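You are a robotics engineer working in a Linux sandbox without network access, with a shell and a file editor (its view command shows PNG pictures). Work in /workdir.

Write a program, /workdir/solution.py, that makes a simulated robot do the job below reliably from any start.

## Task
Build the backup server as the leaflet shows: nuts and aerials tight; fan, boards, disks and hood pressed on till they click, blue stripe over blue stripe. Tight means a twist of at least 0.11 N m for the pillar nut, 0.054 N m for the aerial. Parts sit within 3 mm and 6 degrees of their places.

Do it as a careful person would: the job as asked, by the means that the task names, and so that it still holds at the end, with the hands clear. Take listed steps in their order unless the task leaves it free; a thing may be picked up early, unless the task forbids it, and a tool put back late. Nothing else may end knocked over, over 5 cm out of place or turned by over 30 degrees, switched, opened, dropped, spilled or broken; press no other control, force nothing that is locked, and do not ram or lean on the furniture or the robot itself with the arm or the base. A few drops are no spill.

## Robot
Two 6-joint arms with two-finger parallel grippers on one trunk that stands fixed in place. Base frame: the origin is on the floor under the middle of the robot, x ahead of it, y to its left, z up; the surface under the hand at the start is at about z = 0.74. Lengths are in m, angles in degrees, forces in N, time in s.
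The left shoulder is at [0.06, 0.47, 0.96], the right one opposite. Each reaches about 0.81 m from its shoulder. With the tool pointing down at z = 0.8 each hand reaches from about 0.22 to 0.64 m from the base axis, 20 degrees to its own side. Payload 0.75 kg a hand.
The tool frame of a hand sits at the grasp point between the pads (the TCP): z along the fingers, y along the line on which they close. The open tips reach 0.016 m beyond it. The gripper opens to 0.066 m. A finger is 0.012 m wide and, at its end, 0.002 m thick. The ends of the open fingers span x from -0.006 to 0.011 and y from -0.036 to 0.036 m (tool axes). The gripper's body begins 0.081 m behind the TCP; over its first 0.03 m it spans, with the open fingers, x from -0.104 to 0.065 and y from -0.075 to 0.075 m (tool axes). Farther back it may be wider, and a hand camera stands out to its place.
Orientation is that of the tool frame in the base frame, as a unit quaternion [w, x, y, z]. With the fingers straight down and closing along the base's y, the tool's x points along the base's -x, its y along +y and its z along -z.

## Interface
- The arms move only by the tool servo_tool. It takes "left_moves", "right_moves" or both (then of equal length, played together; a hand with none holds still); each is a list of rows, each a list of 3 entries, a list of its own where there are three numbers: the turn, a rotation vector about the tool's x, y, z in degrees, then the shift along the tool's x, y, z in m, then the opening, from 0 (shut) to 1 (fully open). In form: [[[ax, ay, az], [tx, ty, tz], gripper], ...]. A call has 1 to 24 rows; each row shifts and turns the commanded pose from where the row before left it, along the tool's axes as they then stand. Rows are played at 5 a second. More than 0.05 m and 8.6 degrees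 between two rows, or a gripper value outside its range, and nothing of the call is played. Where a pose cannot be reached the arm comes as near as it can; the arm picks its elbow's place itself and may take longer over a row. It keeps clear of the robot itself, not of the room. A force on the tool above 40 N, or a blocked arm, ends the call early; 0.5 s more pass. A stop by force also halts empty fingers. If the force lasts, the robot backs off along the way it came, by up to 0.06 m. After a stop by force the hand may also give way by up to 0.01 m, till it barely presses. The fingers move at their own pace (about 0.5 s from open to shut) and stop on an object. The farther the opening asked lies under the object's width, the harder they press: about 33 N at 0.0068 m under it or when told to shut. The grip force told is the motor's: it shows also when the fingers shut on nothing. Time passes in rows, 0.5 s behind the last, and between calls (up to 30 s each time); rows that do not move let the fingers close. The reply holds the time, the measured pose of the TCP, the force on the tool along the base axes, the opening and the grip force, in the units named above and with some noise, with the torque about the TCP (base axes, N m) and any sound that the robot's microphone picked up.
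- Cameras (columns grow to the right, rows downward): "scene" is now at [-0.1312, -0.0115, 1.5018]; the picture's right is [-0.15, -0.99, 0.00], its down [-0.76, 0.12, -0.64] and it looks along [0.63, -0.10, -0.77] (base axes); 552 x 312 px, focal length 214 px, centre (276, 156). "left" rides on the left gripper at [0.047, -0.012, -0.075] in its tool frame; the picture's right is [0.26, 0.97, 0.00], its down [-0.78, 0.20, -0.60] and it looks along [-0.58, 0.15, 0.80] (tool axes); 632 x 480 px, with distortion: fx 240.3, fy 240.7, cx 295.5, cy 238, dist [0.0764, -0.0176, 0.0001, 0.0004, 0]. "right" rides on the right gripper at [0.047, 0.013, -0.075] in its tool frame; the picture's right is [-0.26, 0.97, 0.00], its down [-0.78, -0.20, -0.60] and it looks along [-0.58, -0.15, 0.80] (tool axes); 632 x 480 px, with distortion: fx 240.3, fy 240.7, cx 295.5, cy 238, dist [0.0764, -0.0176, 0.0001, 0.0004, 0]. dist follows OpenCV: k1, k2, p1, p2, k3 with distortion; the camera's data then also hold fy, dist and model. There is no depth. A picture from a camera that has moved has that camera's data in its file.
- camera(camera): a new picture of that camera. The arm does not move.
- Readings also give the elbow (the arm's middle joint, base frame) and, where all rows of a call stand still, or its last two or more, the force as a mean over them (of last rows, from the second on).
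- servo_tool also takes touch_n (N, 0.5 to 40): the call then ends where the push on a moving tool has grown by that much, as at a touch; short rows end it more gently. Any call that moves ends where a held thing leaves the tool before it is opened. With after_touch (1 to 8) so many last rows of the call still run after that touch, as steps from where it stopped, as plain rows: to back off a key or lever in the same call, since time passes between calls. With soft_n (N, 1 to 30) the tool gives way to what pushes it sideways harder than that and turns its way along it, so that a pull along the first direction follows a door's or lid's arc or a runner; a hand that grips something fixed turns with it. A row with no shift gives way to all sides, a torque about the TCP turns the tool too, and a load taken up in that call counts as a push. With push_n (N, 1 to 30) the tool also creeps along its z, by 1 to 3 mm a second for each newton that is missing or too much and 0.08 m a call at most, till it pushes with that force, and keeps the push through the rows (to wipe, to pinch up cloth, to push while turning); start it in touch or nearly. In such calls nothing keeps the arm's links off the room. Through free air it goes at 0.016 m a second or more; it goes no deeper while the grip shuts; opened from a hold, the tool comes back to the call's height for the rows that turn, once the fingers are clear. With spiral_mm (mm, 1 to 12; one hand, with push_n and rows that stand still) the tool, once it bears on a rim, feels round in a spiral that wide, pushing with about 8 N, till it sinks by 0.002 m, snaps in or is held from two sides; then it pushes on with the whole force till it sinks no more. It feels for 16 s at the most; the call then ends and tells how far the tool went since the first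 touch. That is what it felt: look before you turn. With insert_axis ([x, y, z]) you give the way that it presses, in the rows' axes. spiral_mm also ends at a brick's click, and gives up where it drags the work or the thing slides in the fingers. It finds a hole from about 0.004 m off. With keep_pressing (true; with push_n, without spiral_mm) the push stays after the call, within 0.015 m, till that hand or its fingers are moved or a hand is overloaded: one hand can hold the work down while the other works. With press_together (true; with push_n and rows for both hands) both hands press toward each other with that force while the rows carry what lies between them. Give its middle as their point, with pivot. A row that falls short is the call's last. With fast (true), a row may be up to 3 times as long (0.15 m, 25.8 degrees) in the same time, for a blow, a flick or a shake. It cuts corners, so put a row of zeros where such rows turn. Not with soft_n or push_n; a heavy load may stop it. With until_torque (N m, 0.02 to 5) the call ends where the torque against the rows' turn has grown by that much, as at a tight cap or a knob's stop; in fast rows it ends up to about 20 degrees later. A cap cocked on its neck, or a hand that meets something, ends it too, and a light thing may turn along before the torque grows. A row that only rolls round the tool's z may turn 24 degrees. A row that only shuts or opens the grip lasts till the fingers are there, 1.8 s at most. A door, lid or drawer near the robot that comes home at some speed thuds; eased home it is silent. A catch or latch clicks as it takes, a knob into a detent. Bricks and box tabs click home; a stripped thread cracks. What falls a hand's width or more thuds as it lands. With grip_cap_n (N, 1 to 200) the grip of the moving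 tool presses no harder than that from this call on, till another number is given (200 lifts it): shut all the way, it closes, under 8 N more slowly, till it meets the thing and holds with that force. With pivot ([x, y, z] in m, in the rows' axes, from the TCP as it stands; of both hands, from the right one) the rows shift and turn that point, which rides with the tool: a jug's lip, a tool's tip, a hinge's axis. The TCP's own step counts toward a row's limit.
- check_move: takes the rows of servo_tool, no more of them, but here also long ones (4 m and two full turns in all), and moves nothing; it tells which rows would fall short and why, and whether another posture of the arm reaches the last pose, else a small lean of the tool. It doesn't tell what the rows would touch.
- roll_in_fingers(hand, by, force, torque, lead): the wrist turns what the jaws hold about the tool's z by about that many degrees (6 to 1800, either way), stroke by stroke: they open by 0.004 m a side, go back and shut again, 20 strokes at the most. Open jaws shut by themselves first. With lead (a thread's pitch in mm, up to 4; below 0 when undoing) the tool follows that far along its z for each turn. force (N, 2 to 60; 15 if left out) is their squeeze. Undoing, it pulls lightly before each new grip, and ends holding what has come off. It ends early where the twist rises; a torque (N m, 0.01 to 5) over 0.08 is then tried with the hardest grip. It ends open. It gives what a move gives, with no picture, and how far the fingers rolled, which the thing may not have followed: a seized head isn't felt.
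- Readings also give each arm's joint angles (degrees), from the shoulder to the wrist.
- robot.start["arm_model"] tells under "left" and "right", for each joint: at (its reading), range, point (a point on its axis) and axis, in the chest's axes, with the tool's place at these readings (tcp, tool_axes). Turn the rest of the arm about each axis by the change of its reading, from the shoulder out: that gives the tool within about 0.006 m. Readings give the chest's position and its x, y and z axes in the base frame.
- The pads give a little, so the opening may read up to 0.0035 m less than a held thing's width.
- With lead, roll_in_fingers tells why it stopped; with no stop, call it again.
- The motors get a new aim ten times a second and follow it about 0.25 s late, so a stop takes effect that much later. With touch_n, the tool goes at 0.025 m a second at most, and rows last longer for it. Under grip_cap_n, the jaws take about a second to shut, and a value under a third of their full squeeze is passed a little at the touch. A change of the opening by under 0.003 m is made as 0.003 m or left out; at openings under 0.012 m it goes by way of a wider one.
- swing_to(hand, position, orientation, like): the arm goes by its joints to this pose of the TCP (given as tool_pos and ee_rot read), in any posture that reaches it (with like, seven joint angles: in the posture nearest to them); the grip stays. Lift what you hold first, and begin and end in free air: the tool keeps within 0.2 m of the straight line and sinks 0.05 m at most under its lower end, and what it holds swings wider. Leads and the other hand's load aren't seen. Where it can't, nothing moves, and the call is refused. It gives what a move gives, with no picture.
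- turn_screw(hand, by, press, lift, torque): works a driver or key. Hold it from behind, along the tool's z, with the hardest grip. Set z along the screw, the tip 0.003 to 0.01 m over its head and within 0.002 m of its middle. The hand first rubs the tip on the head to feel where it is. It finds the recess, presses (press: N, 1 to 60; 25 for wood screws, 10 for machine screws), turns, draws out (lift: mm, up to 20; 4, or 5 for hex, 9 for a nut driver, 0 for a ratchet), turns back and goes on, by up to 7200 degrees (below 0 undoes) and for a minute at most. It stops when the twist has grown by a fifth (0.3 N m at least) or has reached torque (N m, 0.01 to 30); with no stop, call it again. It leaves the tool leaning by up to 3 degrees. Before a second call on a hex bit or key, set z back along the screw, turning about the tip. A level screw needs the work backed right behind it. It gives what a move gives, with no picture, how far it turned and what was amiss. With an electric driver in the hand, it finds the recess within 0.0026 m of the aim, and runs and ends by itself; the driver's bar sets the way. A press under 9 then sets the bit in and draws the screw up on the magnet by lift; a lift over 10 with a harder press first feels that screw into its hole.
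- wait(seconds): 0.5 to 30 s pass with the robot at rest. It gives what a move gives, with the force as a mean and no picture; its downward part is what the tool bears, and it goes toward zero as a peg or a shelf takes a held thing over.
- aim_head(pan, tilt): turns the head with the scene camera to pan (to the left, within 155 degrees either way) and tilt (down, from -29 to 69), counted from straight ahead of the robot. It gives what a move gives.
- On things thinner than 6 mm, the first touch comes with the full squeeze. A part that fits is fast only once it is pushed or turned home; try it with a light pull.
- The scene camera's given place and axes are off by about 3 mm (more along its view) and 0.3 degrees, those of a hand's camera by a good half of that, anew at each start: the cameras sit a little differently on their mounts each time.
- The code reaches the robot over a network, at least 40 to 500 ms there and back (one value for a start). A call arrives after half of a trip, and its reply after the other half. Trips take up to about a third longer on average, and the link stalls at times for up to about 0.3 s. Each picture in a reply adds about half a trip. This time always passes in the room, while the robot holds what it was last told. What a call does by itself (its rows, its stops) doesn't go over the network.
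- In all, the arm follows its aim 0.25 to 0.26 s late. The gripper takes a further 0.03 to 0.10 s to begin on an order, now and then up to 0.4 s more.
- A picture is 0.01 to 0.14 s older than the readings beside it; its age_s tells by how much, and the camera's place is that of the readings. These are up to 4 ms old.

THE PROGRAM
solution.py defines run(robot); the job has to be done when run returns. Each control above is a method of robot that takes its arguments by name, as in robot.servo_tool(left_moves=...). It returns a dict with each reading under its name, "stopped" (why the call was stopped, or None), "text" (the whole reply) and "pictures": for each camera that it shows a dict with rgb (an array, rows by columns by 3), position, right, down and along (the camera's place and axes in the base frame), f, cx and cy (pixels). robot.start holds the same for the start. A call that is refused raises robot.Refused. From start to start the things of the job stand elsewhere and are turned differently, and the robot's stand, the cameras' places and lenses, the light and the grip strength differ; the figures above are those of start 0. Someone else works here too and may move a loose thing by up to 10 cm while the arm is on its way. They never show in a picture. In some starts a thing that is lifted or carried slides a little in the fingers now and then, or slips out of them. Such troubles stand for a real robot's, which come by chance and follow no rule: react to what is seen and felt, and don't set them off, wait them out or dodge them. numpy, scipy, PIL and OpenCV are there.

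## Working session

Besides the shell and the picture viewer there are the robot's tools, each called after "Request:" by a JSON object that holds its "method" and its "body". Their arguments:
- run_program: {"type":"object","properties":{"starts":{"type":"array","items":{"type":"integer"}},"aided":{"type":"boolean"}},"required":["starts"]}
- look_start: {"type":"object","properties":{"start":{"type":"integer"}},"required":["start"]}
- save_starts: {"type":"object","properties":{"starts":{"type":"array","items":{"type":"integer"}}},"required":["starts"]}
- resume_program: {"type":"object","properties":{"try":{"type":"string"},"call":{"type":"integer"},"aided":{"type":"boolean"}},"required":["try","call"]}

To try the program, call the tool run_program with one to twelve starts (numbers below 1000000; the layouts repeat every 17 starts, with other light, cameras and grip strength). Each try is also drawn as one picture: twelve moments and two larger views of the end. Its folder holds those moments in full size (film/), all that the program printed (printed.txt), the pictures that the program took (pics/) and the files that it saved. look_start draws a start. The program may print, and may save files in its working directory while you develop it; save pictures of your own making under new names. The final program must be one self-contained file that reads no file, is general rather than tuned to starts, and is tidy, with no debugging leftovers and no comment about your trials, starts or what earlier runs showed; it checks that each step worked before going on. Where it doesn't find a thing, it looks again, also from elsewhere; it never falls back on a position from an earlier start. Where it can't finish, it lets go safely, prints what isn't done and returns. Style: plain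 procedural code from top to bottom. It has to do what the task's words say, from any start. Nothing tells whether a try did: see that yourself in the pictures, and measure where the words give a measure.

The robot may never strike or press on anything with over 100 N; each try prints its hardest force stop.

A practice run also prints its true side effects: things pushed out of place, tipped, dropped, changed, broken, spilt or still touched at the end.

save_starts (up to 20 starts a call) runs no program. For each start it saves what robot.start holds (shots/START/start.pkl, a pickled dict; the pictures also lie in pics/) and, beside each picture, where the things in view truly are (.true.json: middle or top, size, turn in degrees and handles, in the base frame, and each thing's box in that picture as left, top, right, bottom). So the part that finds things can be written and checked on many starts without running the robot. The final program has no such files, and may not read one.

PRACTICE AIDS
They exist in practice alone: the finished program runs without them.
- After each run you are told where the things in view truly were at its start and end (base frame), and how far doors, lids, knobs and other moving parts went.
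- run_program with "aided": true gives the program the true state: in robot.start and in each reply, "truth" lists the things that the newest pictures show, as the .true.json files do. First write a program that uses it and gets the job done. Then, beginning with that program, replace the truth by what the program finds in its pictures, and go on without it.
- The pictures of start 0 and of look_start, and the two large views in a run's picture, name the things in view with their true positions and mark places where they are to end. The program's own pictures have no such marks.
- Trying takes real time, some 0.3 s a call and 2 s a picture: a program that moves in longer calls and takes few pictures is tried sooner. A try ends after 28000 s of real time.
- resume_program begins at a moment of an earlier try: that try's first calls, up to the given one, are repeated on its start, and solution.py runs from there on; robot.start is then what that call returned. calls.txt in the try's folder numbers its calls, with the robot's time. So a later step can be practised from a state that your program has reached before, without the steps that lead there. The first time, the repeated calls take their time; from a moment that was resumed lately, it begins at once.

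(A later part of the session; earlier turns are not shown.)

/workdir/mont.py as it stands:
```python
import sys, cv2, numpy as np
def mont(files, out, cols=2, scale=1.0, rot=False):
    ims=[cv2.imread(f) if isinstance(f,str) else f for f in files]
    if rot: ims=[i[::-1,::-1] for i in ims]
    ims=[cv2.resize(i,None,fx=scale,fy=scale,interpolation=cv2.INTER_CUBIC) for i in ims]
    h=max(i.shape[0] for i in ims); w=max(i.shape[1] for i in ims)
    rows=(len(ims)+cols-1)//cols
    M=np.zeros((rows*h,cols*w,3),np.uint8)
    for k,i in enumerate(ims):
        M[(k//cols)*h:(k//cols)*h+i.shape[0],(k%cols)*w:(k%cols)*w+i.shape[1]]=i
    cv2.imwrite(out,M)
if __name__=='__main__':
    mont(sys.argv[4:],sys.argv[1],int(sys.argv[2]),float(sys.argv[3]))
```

View /workdir/v/a.png

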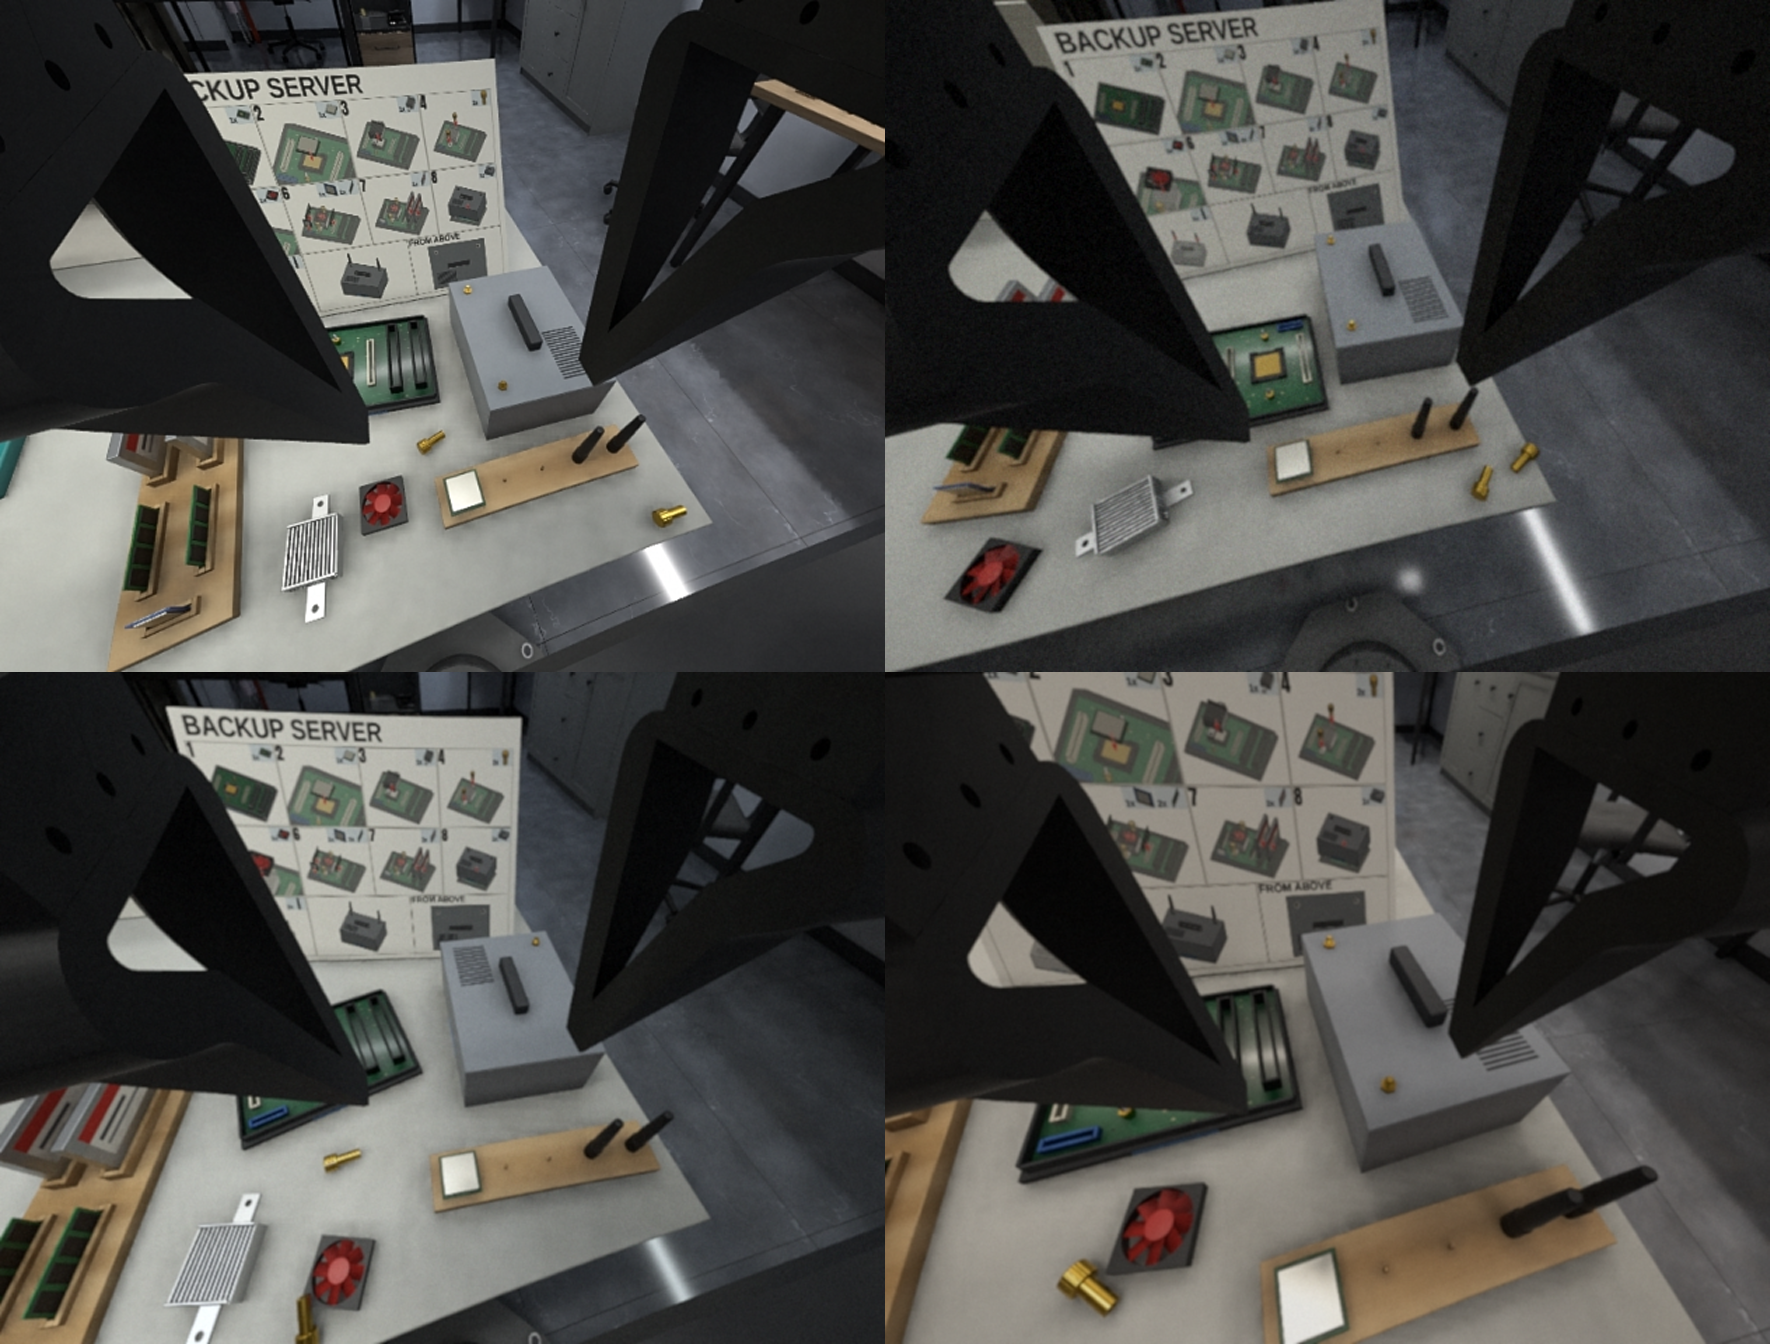

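View /workdir/v/b.png

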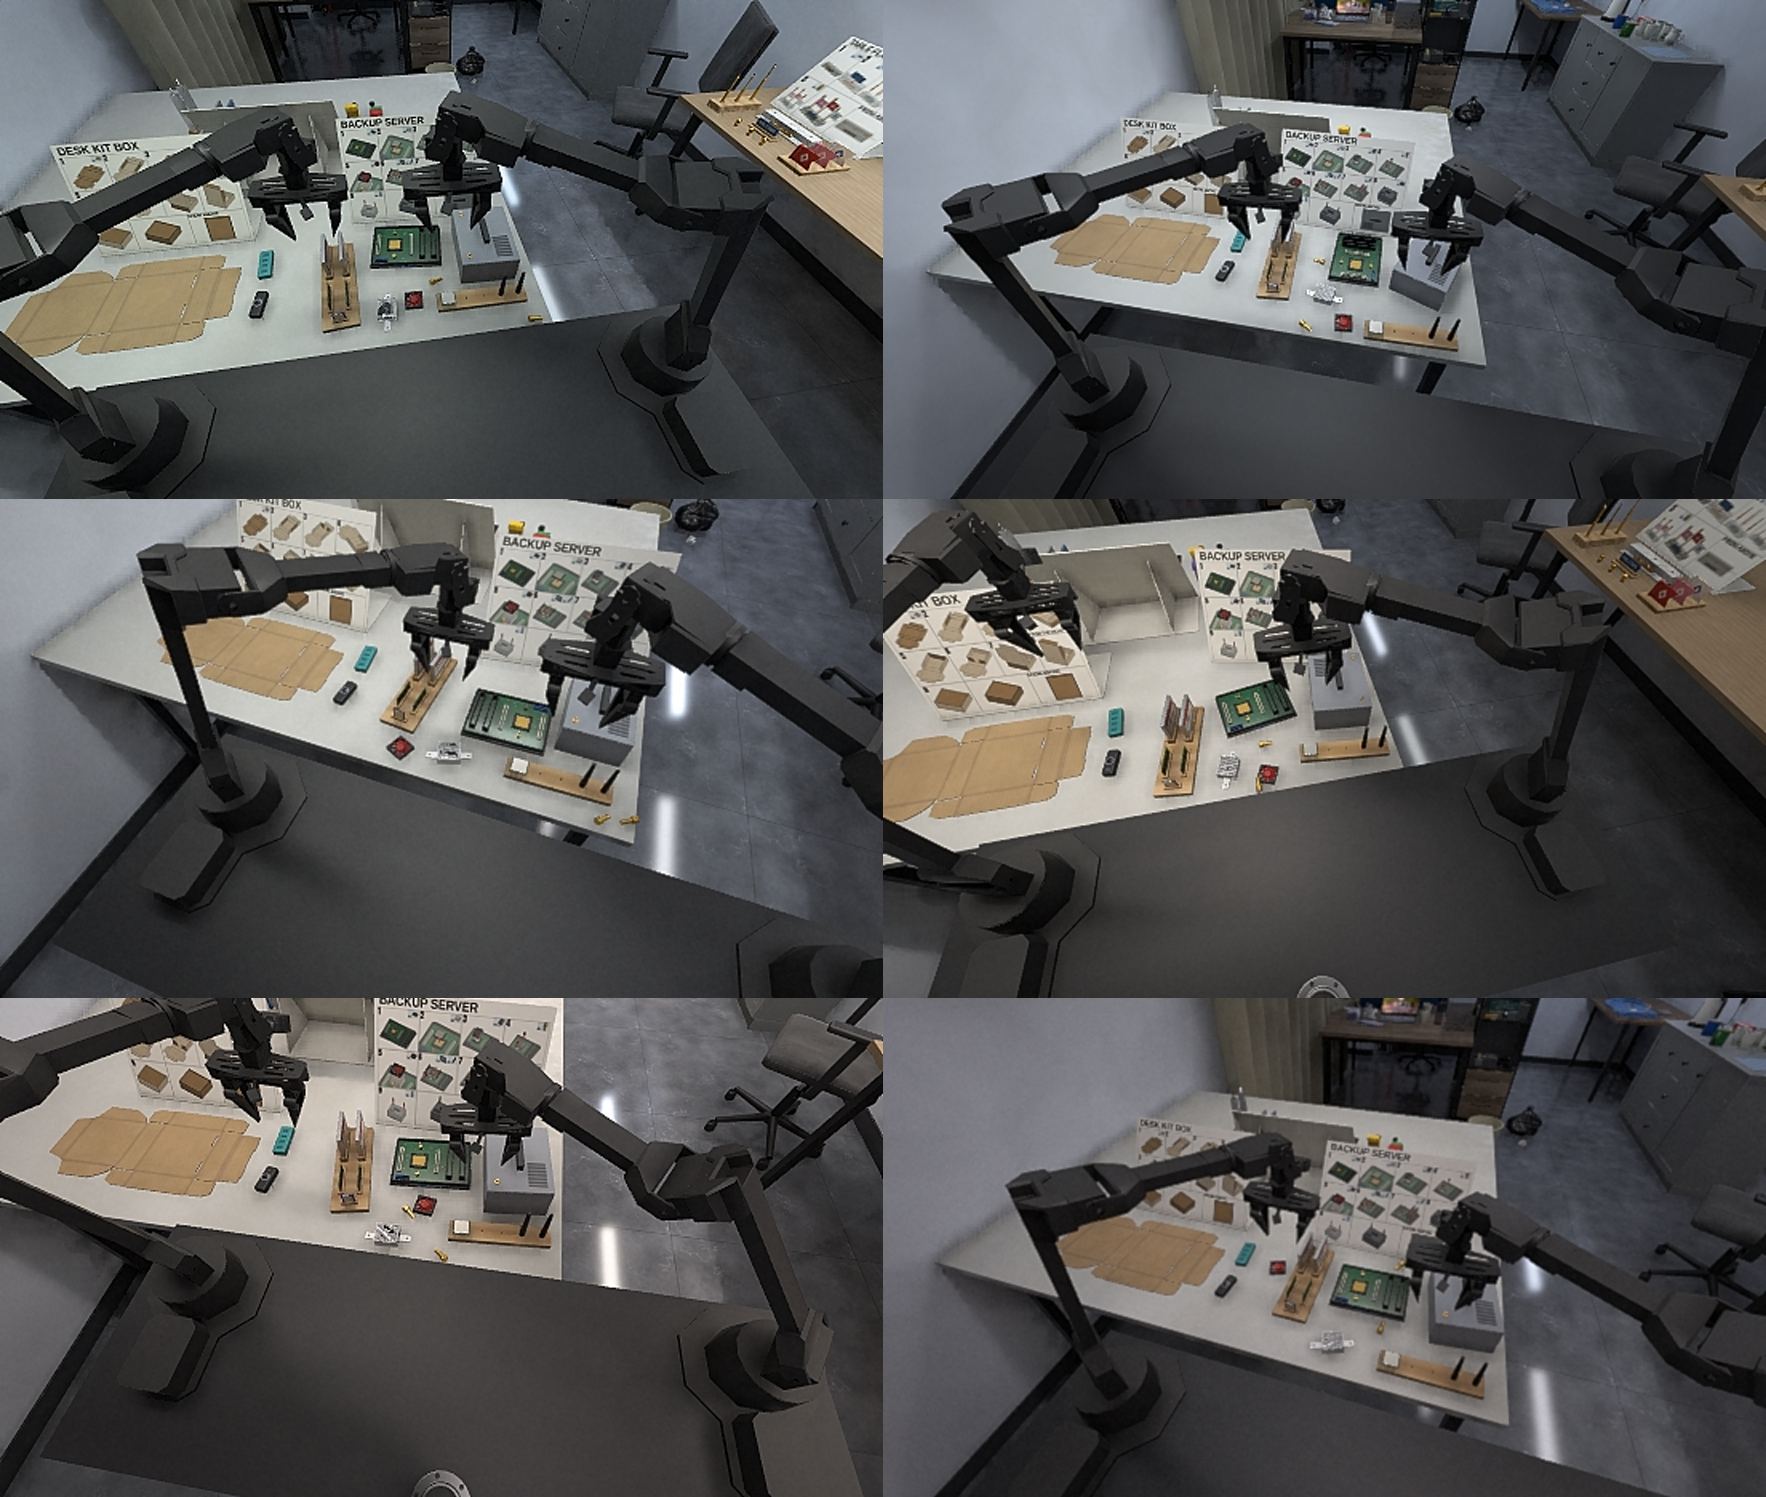

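```bash
cd /workdir; cat > solution.py <<'E'
import numpy as np, cv2, pickle, time, os
from scipy.spatial.transform import Rotation as Rot

def pose(r, h):
    q = r[h+'_ee_rot']
    return np.array(r[h+'_tool_pos'], float), Rot.from_quat([q[1], q[2], q[3], q[0]]).as_matrix()

DOWN = np.diag([-1., 1, -1])
def ori(yaw=0, pitch=0, roll=0):
    return Rot.from_euler('ZYX', [yaw, -pitch, roll], degrees=True).as_matrix() @ DOWN

def rows_to(p0, R0, p1, R1, g, step=0.04, ang=8):
    rv = Rot.from_matrix(R0.T @ R1).as_rotvec()
    n = max(1, int(np.ceil(max(np.linalg.norm(p1-p0)/step, np.degrees(np.linalg.norm(rv))/ang))))
    rows = []
    R = R0
    for i in range(n):
        rows.append([list(np.degrees(rv)/n), list(R.T @ (p1-p0)/n), g])
        R = R @ Rot.from_rotvec(rv/n).as_matrix()
    return rows

def run(robot):
    print(os.getcwd(), [a for a in dir(robot) if not a.startswith('_')])
    r = robot.start
    log = []
    def go(h, p, R, g=1.0):
        nonlocal r
        p0, R0 = pose(r, h)
        rows = rows_to(p0, R0, np.array(p), R, g)
        for k in range(0, len(rows), 24):
            r = robot.servo_tool(**{h+'_moves': rows[k:k+24]})
        p1, R1 = pose(r, h)
        print('go', h, p, 'err', np.round((p1-p)*1000, 1), np.round(np.degrees(Rot.from_matrix(R1 @ R.T).as_rotvec()), 2), r['stopped'], list(r['pictures']))
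        log.append(r)
    go('left', [0.33, 0.35, 1.05], ori())
    print(r['text']); print(r.keys())
    print(robot.check_move(right_moves=[[[0,0,0],[-0.6,0,0],1.0]]))
    go('right', [0.45, -0.10, 1.0], ori(0, 20))
    r2 = robot.camera(camera='right'); print(r2['text'], r2.keys())
    go('right', [0.52, -0.10, 1.0], ori(0, 40))
    go('right', [0.56, -0.02, 1.0], ori(0, 40))
    go('right', [0.56, -0.15, 1.0], ori(0, 40))
    go('right', [0.56, -0.10, 0.92], ori(0, 30))
    go('right', [0.56, 0.0, 0.92], ori(0, 30))
    go('right', [0.50, 0.0, 0.88], ori(0, 0))
    go('right', [0.50, 0.0, 0.85], ori(0, 0), 0.0)
    go('right', [0.50, 0.0, 0.85], ori(0, 0), 0.3)
    pickle.dump(log, open('log.pkl', 'wb'))
E
```

```text
(no output)
```

Request:
{"method": "run_program", "body": {"starts": [0], "aided": true}}

```text
start 0: the program ran to its end; ended at 15 s after 12 calls; force stops 0; side effects: none; picture: runs/003_start0/film.png
truly, at the start (base frame, m): server case middle [0.513, -0.009, 0.757], turned -96.0 degrees; processor middle [0.313, -0.097, 0.764], turned -91.0 degrees; heat sink middle [0.309, 0.056, 0.753], turned -94.0 degrees; pillar nut middle [0.382, -0.076, 0.747], turned 24.0 degrees; pillar nut middle [0.234, -0.302, 0.747], turned -164.0 degrees; cooling fan middle [0.331, -0.012, 0.746], turned -92.0 degrees; memory module middle [0.359, 0.196, 0.769], turned -85.0 degrees; memory module middle [0.363, 0.153, 0.769], turned -85.0 degrees; wireless card middle [0.298, 0.17, 0.77], turned -85.0 degrees; hard disk middle [0.476, 0.206, 0.789], turned -85.0 degrees; hard disk middle [0.479, 0.162, 0.789], turned -85.0 degrees; server hood middle [0.461, -0.218, 0.792], turned -2.0 degrees; aerial middle [0.312, -0.234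, 0.796], turned -91.0 degrees; aerial middle [0.311, -0.279, 0.796], turned -91.0 degrees; slotted holder middle [0.41, 0.178, 0.754], turned -85.0 degrees; peg holder middle [0.312, -0.184, 0.751], turned -91.0 degrees
truly, at the end (base frame, m): server case middle [0.513, -0.009, 0.757], turned -96.0 degrees; processor middle [0.313, -0.097, 0.764], turned -91.0 degrees; heat sink middle [0.309, 0.056, 0.753], turned -94.0 degrees; pillar nut middle [0.382, -0.076, 0.747], turned 24.0 degrees; cooling fan middle [0.331, -0.012, 0.746], turned -92.0 degrees; memory module middle [0.359, 0.196, 0.769], turned -85.0 degrees; memory module middle [0.363, 0.153, 0.769], turned -85.0 degrees; wireless card middle [0.298, 0.17, 0.77], turned -85.0 degrees; hard disk middle [0.476, 0.206, 0.789], turned -85.0 degrees; hard disk middle [0.479, 0.162, 0.789], turned -85.0 degrees; server hood middle [0.461, -0.218, 0.792], turned -2.0 degrees; aerial middle [0.312, -0.234, 0.796], turned -91.0 degrees; aerial middle [0.311, -0.279, 0.796], turned -91.0 degrees; leaflet middle [0.72, -0.063, 0.873], turned -92.0 degrees; slotted holder middle [0.41, 0.178, 0.754], turned -85.0 degrees; webcam middle [0.375, 0.375, 0.749], turned -6.0 degrees
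truly, parts that move: brown pizza box inner wall turns from 90 (shut) to 0 (open) degrees: -0 at the start, -0 to -0 on the way, -0 at the end
34, 0.76]}, {'name': 'pillar nut', 'centre': [0.234, -0.302, 0.747], 'size': [0.016, 0.016, 0.034], 'yaw': -164.0, 'tilt': 82, 'foot_top_z': [0.734, 0.76]}, {'name': 'cooling fan', 'centre': [0.331, -0.012, 0.746], 'size': [0.046, 0.046, 0.012], 'yaw': -92.0, 'tilt': 0, 'foot_top_z': [0.74, 0.752]}, {'name': 'memory module', 'centre': [0.359, 0.196, 0.769], 'size': [0.004, 0.07, 0.03], 'yaw': -85.0, 'tilt': 0, 'foot_top_z': [0.754, 0.784]}, {'name': 'memory module', 'centre': [0.363, 0.153, 0.769], 'size': [0.004, 0.07, 0.03], 'yaw': -85.0, 'tilt': 0, 'foot_top_z': [0.754, 0.784]}, {'name': 'wireless card', 'centre': [0.298, 0.17, 0.77], 'size': [0.03, 0.004, 0.032], 'yaw': -85.0, 'tilt': 0, 'foot_top_z': [0.754, 0.786]}, {'name': 'hard disk', 'centre': [0.476, 0.206, 0.789], 'size': [0.01, 0.1, 0.07], 'yaw': -85.0, 'tilt': 0, 'foot_top_z': [0.754, 0.824]}, {'name': 'hard disk', 'centre': [0.479, 0.162, 0.789], 'size': [0.01, 0.1, 0.07], 'yaw': -85.0, 'tilt': 0, 'foot_top_z': [0.754, 0.824]}, {'name': 'server hood', 'centre': [0.461, -0.218, 0.792], 'size': [0.197, 0.147, 0.104], 'yaw': -2.0, 'tilt': 0, 'foot_top_z': [0.74, 0.844]}, {'name': 'aerial', 'centre': [0.312, -0.234, 0.796], 'size': [0.014, 0.014, 0.085], 'yaw': -91.0, 'tilt': 0, 'foot_top_z': [0.754, 0.839]}, {'name': 'aerial', 'centre': [0.311, -0.279, 0.796], 'size': [0.014, 0.014, 0.085], 'yaw': -91.0, 'tilt': 0, 'foot_top_z': [0.754, 0.839]}, {'name': 'webcam', 'centre': [0.375, 0.375, 0.749], 'size': [0.074, 0.03, 0.019], 'yaw': -6.0, 'tilt': 0, 'foot_top_z': [0.74, 0.759]}, {'name': 'peg holder', 'centre': [0.312, -0.184, 0.751], 'size': [0.23, 0.05, 0.022], 'yaw':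 -91.0, 'tilt': 0, 'foot_top_z': [0.74, 0.762]}], 'pictures': {}}
go right [0.45, -0.1, 1.0] err [-1.4 -1.8  0.8] [ 0.36  0.89 -0.05] None []
taken dict_keys(['stopped', 'text', 'taken', 'truth', 'pictures'])
go right [0.52, -0.1, 1.0] err [-1.1  5.6  5.3] [ 0.31 -0.24  0.48] None []
go right [0.56, -0.02, 1.0] err [  0.1 -13.2  -5. ] [-0.38 -0.24 -0.63] None []
go right [0.56, -0.15, 1.0] err [ 0.3  3.6 -9.3] [-0.43  0.48 -0.16] None []
go right [0.56, -0.1, 0.92] err [ 0.6 -4.7  8.3] [ 0.25 -0.49 -0.05] None []
go right [0.56, 0.0, 0.92] err [ -2.3 -35.3   4. ] [-0.01  0.09  0.47] None []
go right [0.5, 0.0, 0.88] err [ 54.  -34.1  41. ] [  0.46 -28.49  -0.12] None []
go right [0.5, 0.0, 0.85] err [ 51.1 -34.   68.4] [  0.35 -27.41   0.  ] None []
go right [0.5, 0.0, 0.85] err [ 48.1 -33.7  66.7] [  0.35 -26.49   0.12] None []
```

```bash
cd /workdir; ls -R runs/003_start0; cut -c1-900 runs/003_start0/printed.txt; cat runs/003_start0/calls.txt | cut -c1-300
```

```text
runs/003_start0:
calls.txt
film
film.png
log.pkl
pics
printed.txt
solution.py

runs/003_start0/film:
00_0s.png
01_0s.png
02_5s.png
03_5s.png
04_5s.png
05_5s.png
06_11s.png
07_11s.png
08_11s.png
09_11s.png
10_15s.png
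11_15s.png

runs/003_start0/pics:
000_left.json
000_left.png
000_right.json
000_right.png
000_scene.json
000_scene.png
004_right.json
004_right.png
/workdir/runs/003_start0 ['Refused', 'start']
go left [0.33, 0.35, 1.05] err [ 0.3 -2.1  0.2] [-0.46  0.23  0.46] None []
clock: 1.8
left_tool_pos: [0.3303, 0.3479, 1.0502]
left_ee_rot: [-0.002, -0.004, 1.0, -0.004]
left_wrist_force: [3.9, -1.8, 2.0]
left_wrist_torque: [0.05, -0.02, 0.09]
left_width: 0.0659
left_grasp_force: 0.1
left_joint angles: [23.9, -11.7, 0.0, 104.8, 0.6, 87.0, 24.2]
left_elbow: [0.0581, 0.4711, 1.2658]
right_tool_pos: [0.2733, -0.0926, 1.0778]
right_ee_rot: [-0.005, -0.001, 1.0, -0.01]
right_wrist_force: [0.6, -1.4, -1.0]
right_wrist_torque: [0.04, 0.02, 0.02]
right_width: 0.0659
right_grasp_force: 0.0
right_joint angles: [60.5, 16.3, 0.0, 64.8, 0.0, 100.1, 60.3]
right_elbow: [0.13, -0.347, 1.231]
left joints allow a turn about the tool's z of: [190.0, -150.0]
chest position: [0.0001, 0.0, 0.9599]
chest axes: [[1.0, 0.0, 0.0], [0.0, 1.0, 0.0], [0.0, 0.0, 1.0]]
head pan, tilt: [-8.7, 50.3]
dict_keys(['stopped', 'text', 'clock', 'left_tool_pos', 'left_ee_rot', 'left_wrist_force', 'left_wrist_torque', 'left_width', 'left_grasp_force', 'left_joint angles', 'left_elbow', 'right_tool_pos', 'right_ee_rot', 'right_wrist_force', 'right_wrist_torque', 'right_width', 'right_grasp_force', 'right_joint angles', 'right_elbow', "left joints allow a turn about the tool's z of", 'chest position', 'chest axes', 'head pan, tilt', 'truth', 'pictures'])
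{'stopped': None, 'text': 'right hand would fall short: row 1 (row 1: the arm is stretched; short by 0.467 m and 0.0 degrees; no clear posture reaches the last pose from here)', 'right hand would fall short': 'row 1 (row 1: the arm is stretched; short by 0.467 m and 0.0 degrees; no clear posture reaches the last pose from here)', 'truth': [{'name': 'server case', 'centre': [0.513, -0.009, 0.757], 'size': [0.197, 0.147, 0.033], 'yaw': -96.0, 'tilt': 0, 'foot_top_z': [0.74, 0.773]}, {'name': 'processor', 'centre': [0.313, -0.097, 0.764], 'size': [0.038, 0.038, 0.005], 'yaw': -91.0, 'tilt': 0, 'foot_top_z': [0.762, 0.767]}, {'name': 'heat sink', 'centre': [0.309, 0.056, 0.753], 'size': [0.046, 0.104, 0.026], 'yaw': -94.0, 'tilt': 0, 'foot_top_z': [0.74, 0.766]}, {'name': 'pillar nut', 'centre': [0.382, -0.076, 0.747], 'size': [0.016, 0.016, 0.034], 'yaw': 24.0, 'tilt': 82, 'foot_top_z': [0.
go right [0.45, -0.1, 1.0] err [-1.4 -1.8  0.8] [ 0.36  0.89 -0.05] None []
taken dict_keys(['stopped', 'text', 'taken', 'truth', 'pictures'])
go right [0.52, -0.1, 1.0] err [-1.1  5.6  5.3] [ 0.31 -0.24  0.48] None []
go right [0.56, -0.02, 1.0] err [  0.1 -13.2  -5. ] [-0.38 -0.24 -0.63] None []
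go right [0.56, -0.15, 1.0] err [ 0.3  3.6 -9.3] [-0.43  0.48 -0.16] None []
go right [0.56, -0.1, 0.92] err [ 0.6 -4.7  8.3] [ 0.25 -0.49 -0.05] None []
go right [0.56, 0.0, 0.92] err [ -2.3 -35.3   4. ] [-0.01  0.09  0.47] None []
go right [0.5, 0.0, 0.88] err [ 54.  -34.1  41. ] [  0.46 -28.49  -0.12] None []
go right [0.5, 0.0, 0.85] err [ 51.1 -34.   68.4] [  0.35 -27.41   0.  ] None []
go right [0.5, 0.0, 0.85] err [ 48.1 -33.7  66.7] [  0.35 -26.49   0.12] None []
1 1.8 s servo_tool
2 2.0 s check_move
3 3.7 s servo_tool
4 3.8 s camera
5 5.2 s servo_tool
6 6.6 s servo_tool
7 8.2 s servo_tool
8 9.6 s servo_tool
9 11.1 s servo_tool
10 12.0 s servo_tool
11 13.4 s servo_tool
12 14.8 s servo_tool
```

View /workdir/runs/003_start0/film.png

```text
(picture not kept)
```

```bash
cd /workdir; python3 -c "
import pickle
L=pickle.load(open('runs/003_start0/log.pkl','rb'))
for r in L: print(r['right_tool_pos'], r['right_joint angles'], r['right_wrist_force'], {k:v for k,v in r.items() if 'short' in k or 'allow' in k})
print(L[-1]['text'])
print(L[-3]['text'])
"
cat > kin.py <<'E'
import numpy as np, pickle
from scipy.spatial.transform import Rotation as Rot
def fk(model, q):
    T=np.eye(4)
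    for at,pt,ax,qq in zip(model['at'],model['point'],model['axis'],q):
        ax=np.array(ax)
        if not ax.any(): continue
        R=Rot.from_rotvec(ax/np.linalg.norm(ax)*np.radians(qq-at)).as_matrix()
        A=np.eye(4);A[:3,:3]=R;A[:3,3]=pt-R@pt
        T=T@A
    E=np.eye(4);E[:3,:3]=np.array(model['tool_axes']).T;E[:3,3]=model['tcp']
    return T@E
if __name__=='__main__':
    np.set_printoptions(precision=4,suppress=True)
    for s in (0,5):
      d=pickle.load(open(f'shots/{s}/start.pkl','rb'))
      for h in ('left','right'):
        m=d['arm_model'][h]
        print(h, fk(m,[0]*7))
        T=np.eye(4)
        for at,pt,ax in zip(m['at'],m['point'],m['axis']):
            ax=np.array(ax)
            if not ax.any(): continue
            print('  ', T[:3,:3]@pt+T[:3,3], T[:3,:3]@ax)
            R=Rot.from_rotvec(ax/np.linalg.norm(ax)*np.radians(0-at)).as_matrix()
            A=np.eye(4);A[:3,:3]=R;A[:3,3]=pt-R@pt
            T=T@A
E
python3 kin.py
```

```text
[0.2733, -0.0926, 1.0778] [60.5, 16.3, 0.0, 64.8, 0.0, 100.1, 60.3] [0.6, -1.4, -1.0] {"left joints allow a turn about the tool's z of": [190.0, -150.0]}
[0.4486, -0.1018, 1.0008] [48.6, 27.0, 0.0, 65.1, -14.5, 75.3, 50.9] [-4.4, -4.4, -1.6] {"right joints allow a turn about the tool's z of": [120.0, -220.0]}
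[0.5189, -0.0944, 1.0053] [48.6, 29.7, 0.0, 66.8, -34.0, 58.9, 59.8] [0.5, 0.3, 1.6] {"right joints allow a turn about the tool's z of": [110.0, -230.0]}
[0.5601, -0.0332, 0.995] [49.8, 57.7, 0.0, 17.3, -30.7, 78.8, 49.2] [-3.8, -4.4, -1.3] {"right joints allow a turn about the tool's z of": [130.0, -220.0]}
[0.5603, -0.1464, 0.9907] [41.0, 29.3, 0.0, 69.8, -31.6, 53.9, 53.8] [5.9, 4.9, -0.1] {"right joints allow a turn about the tool's z of": [120.0, -220.0]}
[0.5606, -0.1047, 0.9283] [42.4, 41.7, 0.0, 56.8, -23.0, 60.1, 50.2] [-6.8, -5.7, -1.4] {"right joints allow a turn about the tool's z of": [120.0, -220.0]}
[0.5577, -0.0353, 0.924] [47.5, 62.3, 0.0, 18.1, -21.8, 79.0, 47.2] [-4.6, -5.3, -0.5] {"right joints allow a turn about the tool's z of": [130.0, -220.0]}
[0.554, -0.0341, 0.921] [47.5, 63.8, 0.0, 15.2, -20.5, 81.2, 47.2] [-0.5, -1.5, 0.0] {"right joints allow a turn about the tool's z of": [130.0, -220.0]}
[0.5511, -0.034, 0.9184] [47.5, 65.0, 0.0, 12.8, -19.7, 83.0, 46.5] [-1.1, -1.8, 1.6] {"right joints allow a turn about the tool's z of": [130.0, -220.0]}
[0.5481, -0.0337, 0.9167] [47.5, 65.1, 0.0, 12.7, -19.0, 83.7, 46.4] [-1.3, -0.8, 1.5] {"right joints allow a turn about the tool's z of": [130.0, -220.0]}
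clock: 14.8
left_tool_pos: [0.329, 0.3485, 1.0492]
left_ee_rot: [-0.004, -0.003, 1.0, -0.005]
left_wrist_force: [1.1, -1.0, 0.3]
left_wrist_torque: [-0.03, 0.04, 0.09]
left_width: 0.0659
left_grasp_force: 0.0
left_joint angles: [23.8, -11.9, 0.0, 105.1, 0.7, 87.0, 24.1]
left_elbow: [0.057, 0.4712, 1.2658]
right_tool_pos: [0.5481, -0.0337, 0.9167]
right_ee_rot: [0.229, -0.001, 0.973, 0.003]
right_wrist_force: [-1.3, -0.8, 1.5]
right_wrist_torque: [0.02, -0.05, 0.0]
right_width: 0.0199
right_grasp_force: 0.0
right_joint angles: [47.5, 65.1, 0.0, 12.7, -19.0, 83.7, 46.4]
right_elbow: [0.2611, -0.251, 1.0321]
right hand out of reach, approached as far as the arm can: row 1 (row 1: the arm is stretched; short by 0.02 m and 6.0 degrees)
right joints allow a turn about the tool's z of: [130.0, -220.0]
chest position: [0.0001, 0.0, 0.9599]
chest axes: [[1.0, 0.0, 0.0], [0.0, 1.0, 0.0], [0.0, 0.0, 1.0]]
head pan, tilt: [-8.7, 50.3]
clock: 12.0
left_tool_pos: [0.3291, 0.3484, 1.0492]
left_ee_rot: [-0.004, -0.003, 1.0, -0.005]
left_wrist_force: [3.1, -2.8, 1.9]
left_wrist_torque: [0.03, 0.03, 0.06]
left_width: 0.0659
left_grasp_force: 0.0
left_joint angles: [23.8, -11.9, 0.0, 105.1, 0.7, 87.0, 24.1]
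left_elbow: [0.057, 0.4712, 1.2658]
right_tool_pos: [0.554, -0.0341, 0.921]
right_ee_rot: [0.246, 0.001, 0.969, 0.004]
right_wrist_force: [-0.5, -1.5, 0.0]
right_wrist_torque: [-0.03, 0.0, 0.0]
right_width: 0.0659
right_grasp_force: 0.1
right_joint angles: [47.5, 63.8, 0.0, 15.2, -20.5, 81.2, 47.2]
right_elbow: [0.26, -0.252, 1.0392]
right hand out of reach, approached as far as the arm can: row 1 (row 1: the arm is stretched; short by 0.015 m and 6.0 degrees)
right joints allow a turn about the tool's z of: [130.0, -220.0]
chest position: [0.0001, 0.0, 0.9599]
chest axes: [[1.0, 0.0, 0.0], [0.0, 1.0, 0.0], [0.0, 0.0, 1.0]]
head pan, tilt: [-8.7, 50.3]
left [[ 1.      0.001  -0.0007  0.1193]
 [-0.001   1.      0.      0.47  ]
 [ 0.0006 -0.0001  1.      0.7998]
 [ 0.      0.      0.      1.    ]]
   [ 0.06   0.47  -0.048] [ 0.  0. -1.]
   [0.06 0.47 0.  ] [0. 1. 0.]
   [0.1195 0.47   0.3   ] [0. 1. 0.]
   [0.1195 0.47   0.5   ] [-0.0001 -0.0001 -1.    ]
   [0.1195 0.47   0.6   ] [ 0.0001  1.     -0.    ]
   [0.1195 0.47   0.7049] [-0.0001 -0.     -1.    ]
right [[ 1.     -0.0007 -0.0007  0.1195]
 [ 0.0007  1.     -0.     -0.47  ]
 [ 0.0007  0.      1.      0.7998]
 [ 0.      0.      0.      1.    ]]
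   [ 0.06   -0.47   -0.0481] [0. 0. 1.]
   [ 0.06 -0.47  0.  ] [0. 1. 0.]
   [ 0.1195 -0.47    0.3   ] [0. 1. 0.]
   [ 0.1195 -0.47    0.5   ] [0. 0. 1.]
   [ 0.1195 -0.47    0.6   ] [-0.  1.  0.]
   [ 0.1195 -0.47    0.7048] [ 0.0001 -0.      1.    ]
left [[ 1.      0.0009 -0.0007  0.1195]
 [-0.0009  1.     -0.      0.47  ]
 [ 0.0007 -0.      1.      0.7997]
 [ 0.      0.      0.      1.    ]]
   [ 0.06   0.47  -0.048] [ 0.  0. -1.]
   [0.06 0.47 0.  ] [-0.  1.  0.]
   [0.1196 0.47   0.3   ] [-0.  1.  0.]
   [0.1196 0.47   0.5   ] [-0.0001 -0.0001 -1.    ]
   [0.1195 0.47   0.5999] [ 0.  1. -0.]
   [0.1195 0.4701 0.7048] [-0.0001  0.     -1.    ]
right [[ 1.     -0.0007 -0.0007  0.1195]
 [ 0.0006  1.     -0.     -0.4699]
 [ 0.0007 -0.0001  1.      0.7997]
 [ 0.      0.      0.      1.    ]]
   [ 0.06  -0.47  -0.048] [0. 0. 1.]
   [ 0.06 -0.47  0.  ] [0.0001 1.     0.    ]
   [ 0.1196 -0.47    0.3   ] [0.0001 1.     0.    ]
   [ 0.1196 -0.47    0.5   ] [0. 0. 1.]
   [ 0.1196 -0.47    0.6   ] [ 0.0001  1.     -0.    ]
   [ 0.1196 -0.47    0.7047] [ 0.0001 -0.      1.    ]
```

```bash
cd /workdir; cat > base_explore.py <<'E'
import numpy as np, cv2, pickle, time, os
from scipy.spatial.transform import Rotation as Rot

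def pose(r, h):
    q = r[h+'_ee_rot']
    return np.array(r[h+'_tool_pos'], float), Rot.from_quat([q[1], q[2], q[3], q[0]]).as_matrix()

DOWN = np.diag([-1., 1, -1])
def ori(yaw=0, pitch=0, roll=0):
    return Rot.from_euler('ZYX', [yaw, -pitch, roll], degrees=True).as_matrix() @ DOWN

def rows_to(p0, R0, p1, R1, g, step=0.04, ang=8):
    rv = Rot.from_matrix(R0.T @ R1).as_rotvec()
    n = max(1, int(np.ceil(max(np.linalg.norm(p1-p0)/step, np.degrees(np.linalg.norm(rv))/ang))))
    rows = []
    R = R0
    for i in range(n):
        rows.append([list(np.degrees(rv)/n), list(R.T @ (p1-p0)/n), g])
        R = R @ Rot.from_rotvec(rv/n).as_matrix()
    return rows
class S: pass
def go(h, p, R, g=1.0):
    p0, R0 = pose(S.r, h)
    rows = rows_to(p0, R0, np.array(p), R, g)
    for k in range(0, len(rows), 24):
        S.r = S.robot.servo_tool(**{h+'_moves': rows[k:k+24]})
    p1, R1 = pose(S.r, h)
    print('go', h, np.round(p,4), 'err', np.round((p1-p)*1000, 1), np.round(np.degrees(Rot.from_matrix(R1 @ R.T).as_rotvec()), 2), S.r['stopped'], [v for k,v in S.r.items() if 'reach' in k])
def shot(h):
    c = S.robot.camera(camera=h)
    S.log.append((S.r, c))
def step(h, d, g=1.0, **kw):
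    p0, R0 = pose(S.r, h)
    S.r = S.robot.servo_tool(**{h+'_moves': [[[0,0,0], list(R0.T@np.array(d)), g]]}, **kw)
    p1, R1 = pose(S.r, h)
    print('step', np.array(d)*1000, 'moved', np.round((p1-p0)*1000,1), np.round(np.degrees(Rot.from_matrix(R1 @ R0.T).as_rotvec()), 2), S.r[h+'_wrist_force'], S.r['clock'])
E
cat base_explore.py > solution.py; cat >> solution.py <<'E'
def run(robot):
    S.robot=robot; S.r=robot.start; S.log=[]
    go('left', [0.33, 0.35, 1.05], ori())
    go('right', [0.45, -0.10, 1.0], ori(0, 20))
    for z in (1.0,0.93):
        for y in ((-0.18,-0.09,0.0,0.07) if z==1.0 else (0.07,0,-0.09,-0.18)):
            go('right', [0.63+(z-0.93)*0.4, y, z], ori(15, 62)); shot('right')
    go('right', [0.45, -0.10, 1.0], ori(0, 0))
    go('right', [0.36, -0.15, 0.92], ori(0, 0))
    for d in ([0,0,0],[0,0,0],[0.001,0,0],[0.001,0,0],[0.001,0,0],[0.001,0,0],[0.001,0,0],[0.002,0,0],[0.002,0,0],[0.002,0,0],[-0.001,0,0],[-0.001,0,0],[-0.001,0,0],[-0.001,0,0],[-0.002,0,0],[-0.002,0,0],[-0.005,0,0],[0.005,0,0],[0,0.005,0],[0,-0.005,0],[0,0,0.005],[0,0,-0.005],[0,0,0.001],[0,0,0.001],[0,0,0.001],[0,0,0.001],[0,0,0],[0,0,0]):
        step('right', d)
    pickle.dump(S.log, open('log.pkl', 'wb'))
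E
```

```text
(no output)
```

Request:
{"method": "run_program", "body": {"starts": [0], "aided": true}}

```text
start 0: the program ran to its end; ended at 45 s after 48 calls; force stops 0; side effects: none; picture: runs/004_start0/film.png
truly, at the start (base frame, m): server case middle [0.513, -0.009, 0.757], turned -96.0 degrees; processor middle [0.313, -0.097, 0.764], turned -91.0 degrees; heat sink middle [0.309, 0.056, 0.753], turned -94.0 degrees; pillar nut middle [0.382, -0.076, 0.747], turned 24.0 degrees; pillar nut middle [0.234, -0.302, 0.747], turned -164.0 degrees; cooling fan middle [0.331, -0.012, 0.746], turned -92.0 degrees; memory module middle [0.359, 0.196, 0.769], turned -85.0 degrees; memory module middle [0.363, 0.153, 0.769], turned -85.0 degrees; wireless card middle [0.298, 0.17, 0.77], turned -85.0 degrees; hard disk middle [0.476, 0.206, 0.789], turned -85.0 degrees; hard disk middle [0.479, 0.162, 0.789], turned -85.0 degrees; server hood middle [0.461, -0.218, 0.792], turned -2.0 degrees; aerial middle [0.312, -0.234, 0.796], turned -91.0 degrees; aerial middle [0.311, -0.279, 0.796], turned -91.0 degrees; slotted holder middle [0.41, 0.178, 0.754], turned -85.0 degrees; peg holder middle [0.312, -0.184, 0.751], turned -91.0 degrees
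truly, at the end (base frame, m): server case middle [0.513, -0.009, 0.757], turned -96.0 degrees; processor middle [0.313, -0.097, 0.764], turned -91.0 degrees; heat sink middle [0.309, 0.056, 0.753], turned -94.0 degrees; pillar nut middle [0.382, -0.076, 0.747], turned 24.0 degrees; pillar nut middle [0.234, -0.302, 0.747], turned -164.0 degrees; cooling fan middle [0.331, -0.012, 0.746], turned -92.0 degrees; memory module middle [0.359, 0.196, 0.769], turned -85.0 degrees; memory module middle [0.363, 0.153, 0.769], turned -85.0 degrees; wireless card middle [0.298, 0.17, 0.77], turned -85.0 degrees; hard disk middle [0.476, 0.206, 0.789], turned -85.0 degrees; hard disk middle [0.479, 0.162, 0.789], turned -85.0 degrees; server hood middle [0.461, -0.218, 0.792], turned -2.0 degrees; aerial middle [0.312, -0.234, 0.796], turned -91.0 degrees; aerial middle [0.311, -0.279, 0.796], turned -91.0 degrees; peg holder middle [0.312, -0.184, 0.751], turned -91.0 degrees; webcam middle [0.375, 0.375, 0.749], turned -6.0 degrees
truly, parts that move: brown pizza box inner wall turns from 90 (shut) to 0 (open) degrees: -0 at the start, -0 to -0 on the way, -0 at the end
.   0.93] err [ -1.5   1.4 -17.2] [-0.75  0.65  0.16] None []
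go right [ 0.63 -0.09  0.93] err [0.2 1.5 4.2] [ 0.3  -0.4  -0.24] None []
go right [ 0.63 -0.18  0.93] err [ 0.  -0.7 -0.2] [ 0.64  0.06 -0.01] None []
go right [ 0.45 -0.1   1.  ] err [ 0.  -4.8  9.5] [-0.34 -1.26  0.69] None []
go right [ 0.36 -0.15  0.92] err [-0.2  2.  -4.8] [-0.57  0.46  0.23] None []
step [0 0 0] moved [-0.6 -0.8 -0.4] [ 0.11 -0.   -0.12] [4.5, 4.3, 0.2] 20.9
step [0 0 0] moved [-0.1 -0.1  0.1] [0. 0. 0.] [4.9, 3.4, 0.0] 21.8
step [1. 0. 0.] moved [-0.1  0.   0. ] [0. 0. 0.] [2.0, 1.5, -0.6] 22.7
step [1. 0. 0.] moved [0.  0.1 0.1] [0. 0. 0.] [1.1, 0.4, -1.4] 23.5
step [1. 0. 0.] moved [0.  0.  0.2] [0. 0. 0.] [-0.7, -0.5, -0.5] 24.4
step [1. 0. 0.] moved [-0.1 -0.1  0.1] [0. 0. 0.] [-1.8, -1.2, -0.6] 25.3
step [1. 0. 0.] moved [0.1 0.2 0.5] [0. 0. 0.] [-2.0, -1.6, -1.5] 26.2
step [2. 0. 0.] moved [1.1 0.5 0.9] [ 0.   -0.11  0.12] [-3.1, -2.1, -1.2] 27.0
step [2. 0. 0.] moved [ 3.3 -0.5  3.5] [ 0.46  0.11 -0.46] [-4.4, -3.5, -0.2] 27.9
step [2. 0. 0.] moved [2.1 0.6 0.4] [0. 0. 0.] [-4.6, -3.9, -0.5] 28.8
step [-1.  0.  0.] moved [0.2 0.  0. ] [ 0.11 -0.   -0.  ] [-3.2, -3.1, -1.4] 29.7
step [-1.  0.  0.] moved [0.1 0.  0.1] [-0.    0.   -0.11] [-3.4, -3.6, 1.0] 30.6
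step [-1.  0.  0.] moved [0.  0.1 0. ] [0. 0. 0.] [-0.2, -1.3, -1.4] 31.4
step [-1.  0.  0.] moved [0. 0. 0.] [0. 0. 0.] [0.5, 0.7, 1.1] 32.3
step [-2.  0.  0.] moved [ 0.1  0.2 -0.3] [0. 0. 0.] [3.0, 2.4, 1.0] 33.2
step [-2.  0.  0.] moved [-2.6 -0.6 -2.9] [-0.23  0.12  0.  ] [2.8, 2.8, 0.0] 34.1
step [-5.  0.  0.] moved [-5.4  0.3 -3.7] [-0.23  0.23  0.  ] [5.7, 4.6, -0.7] 35.1
step [5. 0. 0.] moved [-0.5 -0.7  0.5] [-0.11  0.23  0.  ] [-1.2, -1.6, -2.3] 36.0
step [0. 5. 0.] moved [2.5 3.1 4.5] [ 0.34 -0.46 -0.  ] [-2.8, -3.2, -1.2] 36.9
step [ 0. -5.  0.] moved [ 0.3  0.2 -1.3] [ 0.23 -0.23 -0.  ] [2.5, 2.9, 0.3] 37.8
step [0. 0. 5.] moved [-1.6 -1.8 -0.1] [-0.57  0.57  0.  ] [2.1, 1.5, -1.8] 38.6
step [ 0.  0. -5.] moved [ 1.1  1.3 -0.2] [ 0.46 -0.46 -0.  ] [3.6, 4.8, 0.2] 39.5
step [0. 0. 1.] moved [-0.2 -0.2 -0.5] [-0.11  0.11  0.  ] [0.9, 0.3, -2.0] 40.4
step [0. 0. 1.] moved [-0.3 -0.5  0. ] [0. 0. 0.] [0.2, 1.2, -0.6] 41.3
step [0. 0. 1.] moved [-1.1 -1.   0.2] [-0.23  0.34  0.12] [0.2, 0.3, -2.0] 42.1
step [0. 0. 1.] moved [0.  0.  0.2] [0. 0. 0.] [0.6, 1.7, -2.1] 43.0
step [0 0 0] moved [0.  0.  0.2] [0. 0. 0.] [1.0, 1.9, -2.4] 43.9
step [0 0 0] moved [0.1 0.  0.1] [0. 0. 0.] [1.3, 2.3, -2.4] 44.8
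```

```bash
cd /workdir; head -12 runs/004_start0/printed.txt; ls runs/004_start0/pics; python3 -c "
from mont import *
import glob
f=sorted(glob.glob('runs/004_start0/pics/*_right.png'))[1:]
mont(f[:4],'v/a.png',2,1.5,rot=True)
mont(f[4:],'v/b.png',2,1.5,rot=True)
"
```

```text
go left [0.33 0.35 1.05] err [ 0.3 -2.1  0.2] [-0.46  0.23  0.46] None []
go right [ 0.45 -0.1   1.  ] err [-0.6 -0.6  0.8] [0.34 0.66 0.06] None []
go right [ 0.658 -0.18   1.   ] err [-1.   1.5  3. ] [ 0.1  -0.11 -0.21] None []
go right [ 0.658 -0.09   1.   ] err [-1.4 -1.  -3.2] [-0.13  0.31  0.1 ] None []
go right [0.658 0.    1.   ] err [  0.6 -18.3  -0.7] [-0.19  0.05  0.04] None ['row 3 (row 3: the arm is stretched; short by 0.019 m and 0.0 degrees)']
go right [0.658 0.07  1.   ] err [  0.9 -88.5  -0.6] [-0.14  0.05 -0.06] None ['row 1 (row 1: the arm is stretched; short by 0.029 m and 0.0 degrees)']
go right [0.63 0.07 0.93] err [ 26.4 -83.5  62.4] [0.04 0.24 0.05] None ['row 1 (row 1: the arm is stretched; short by 0.029 m and 0.0 degrees)']
go right [0.63 0.   0.93] err [ -1.5   1.4 -17.2] [-0.75  0.65  0.16] None []
go right [ 0.63 -0.09  0.93] err [0.2 1.5 4.2] [ 0.3  -0.4  -0.24] None []
go right [ 0.63 -0.18  0.93] err [ 0.  -0.7 -0.2] [ 0.64  0.06 -0.01] None []
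go right [ 0.45 -0.1   1.  ] err [ 0.  -4.8  9.5] [-0.34 -1.26  0.69] None []
go right [ 0.36 -0.15  0.92] err [-0.2  2.  -4.8] [-0.57  0.46  0.23] None []
000_left.json
000_left.png
000_right.json
000_right.png
000_scene.json
000_scene.png
005_right.json
005_right.png
007_right.json
007_right.png
009_right.json
009_right.png
011_right.json
011_right.png
014_right.json
014_right.png
016_right.json
016_right.png
018_right.json
018_right.png
020_right.json
020_right.png
```

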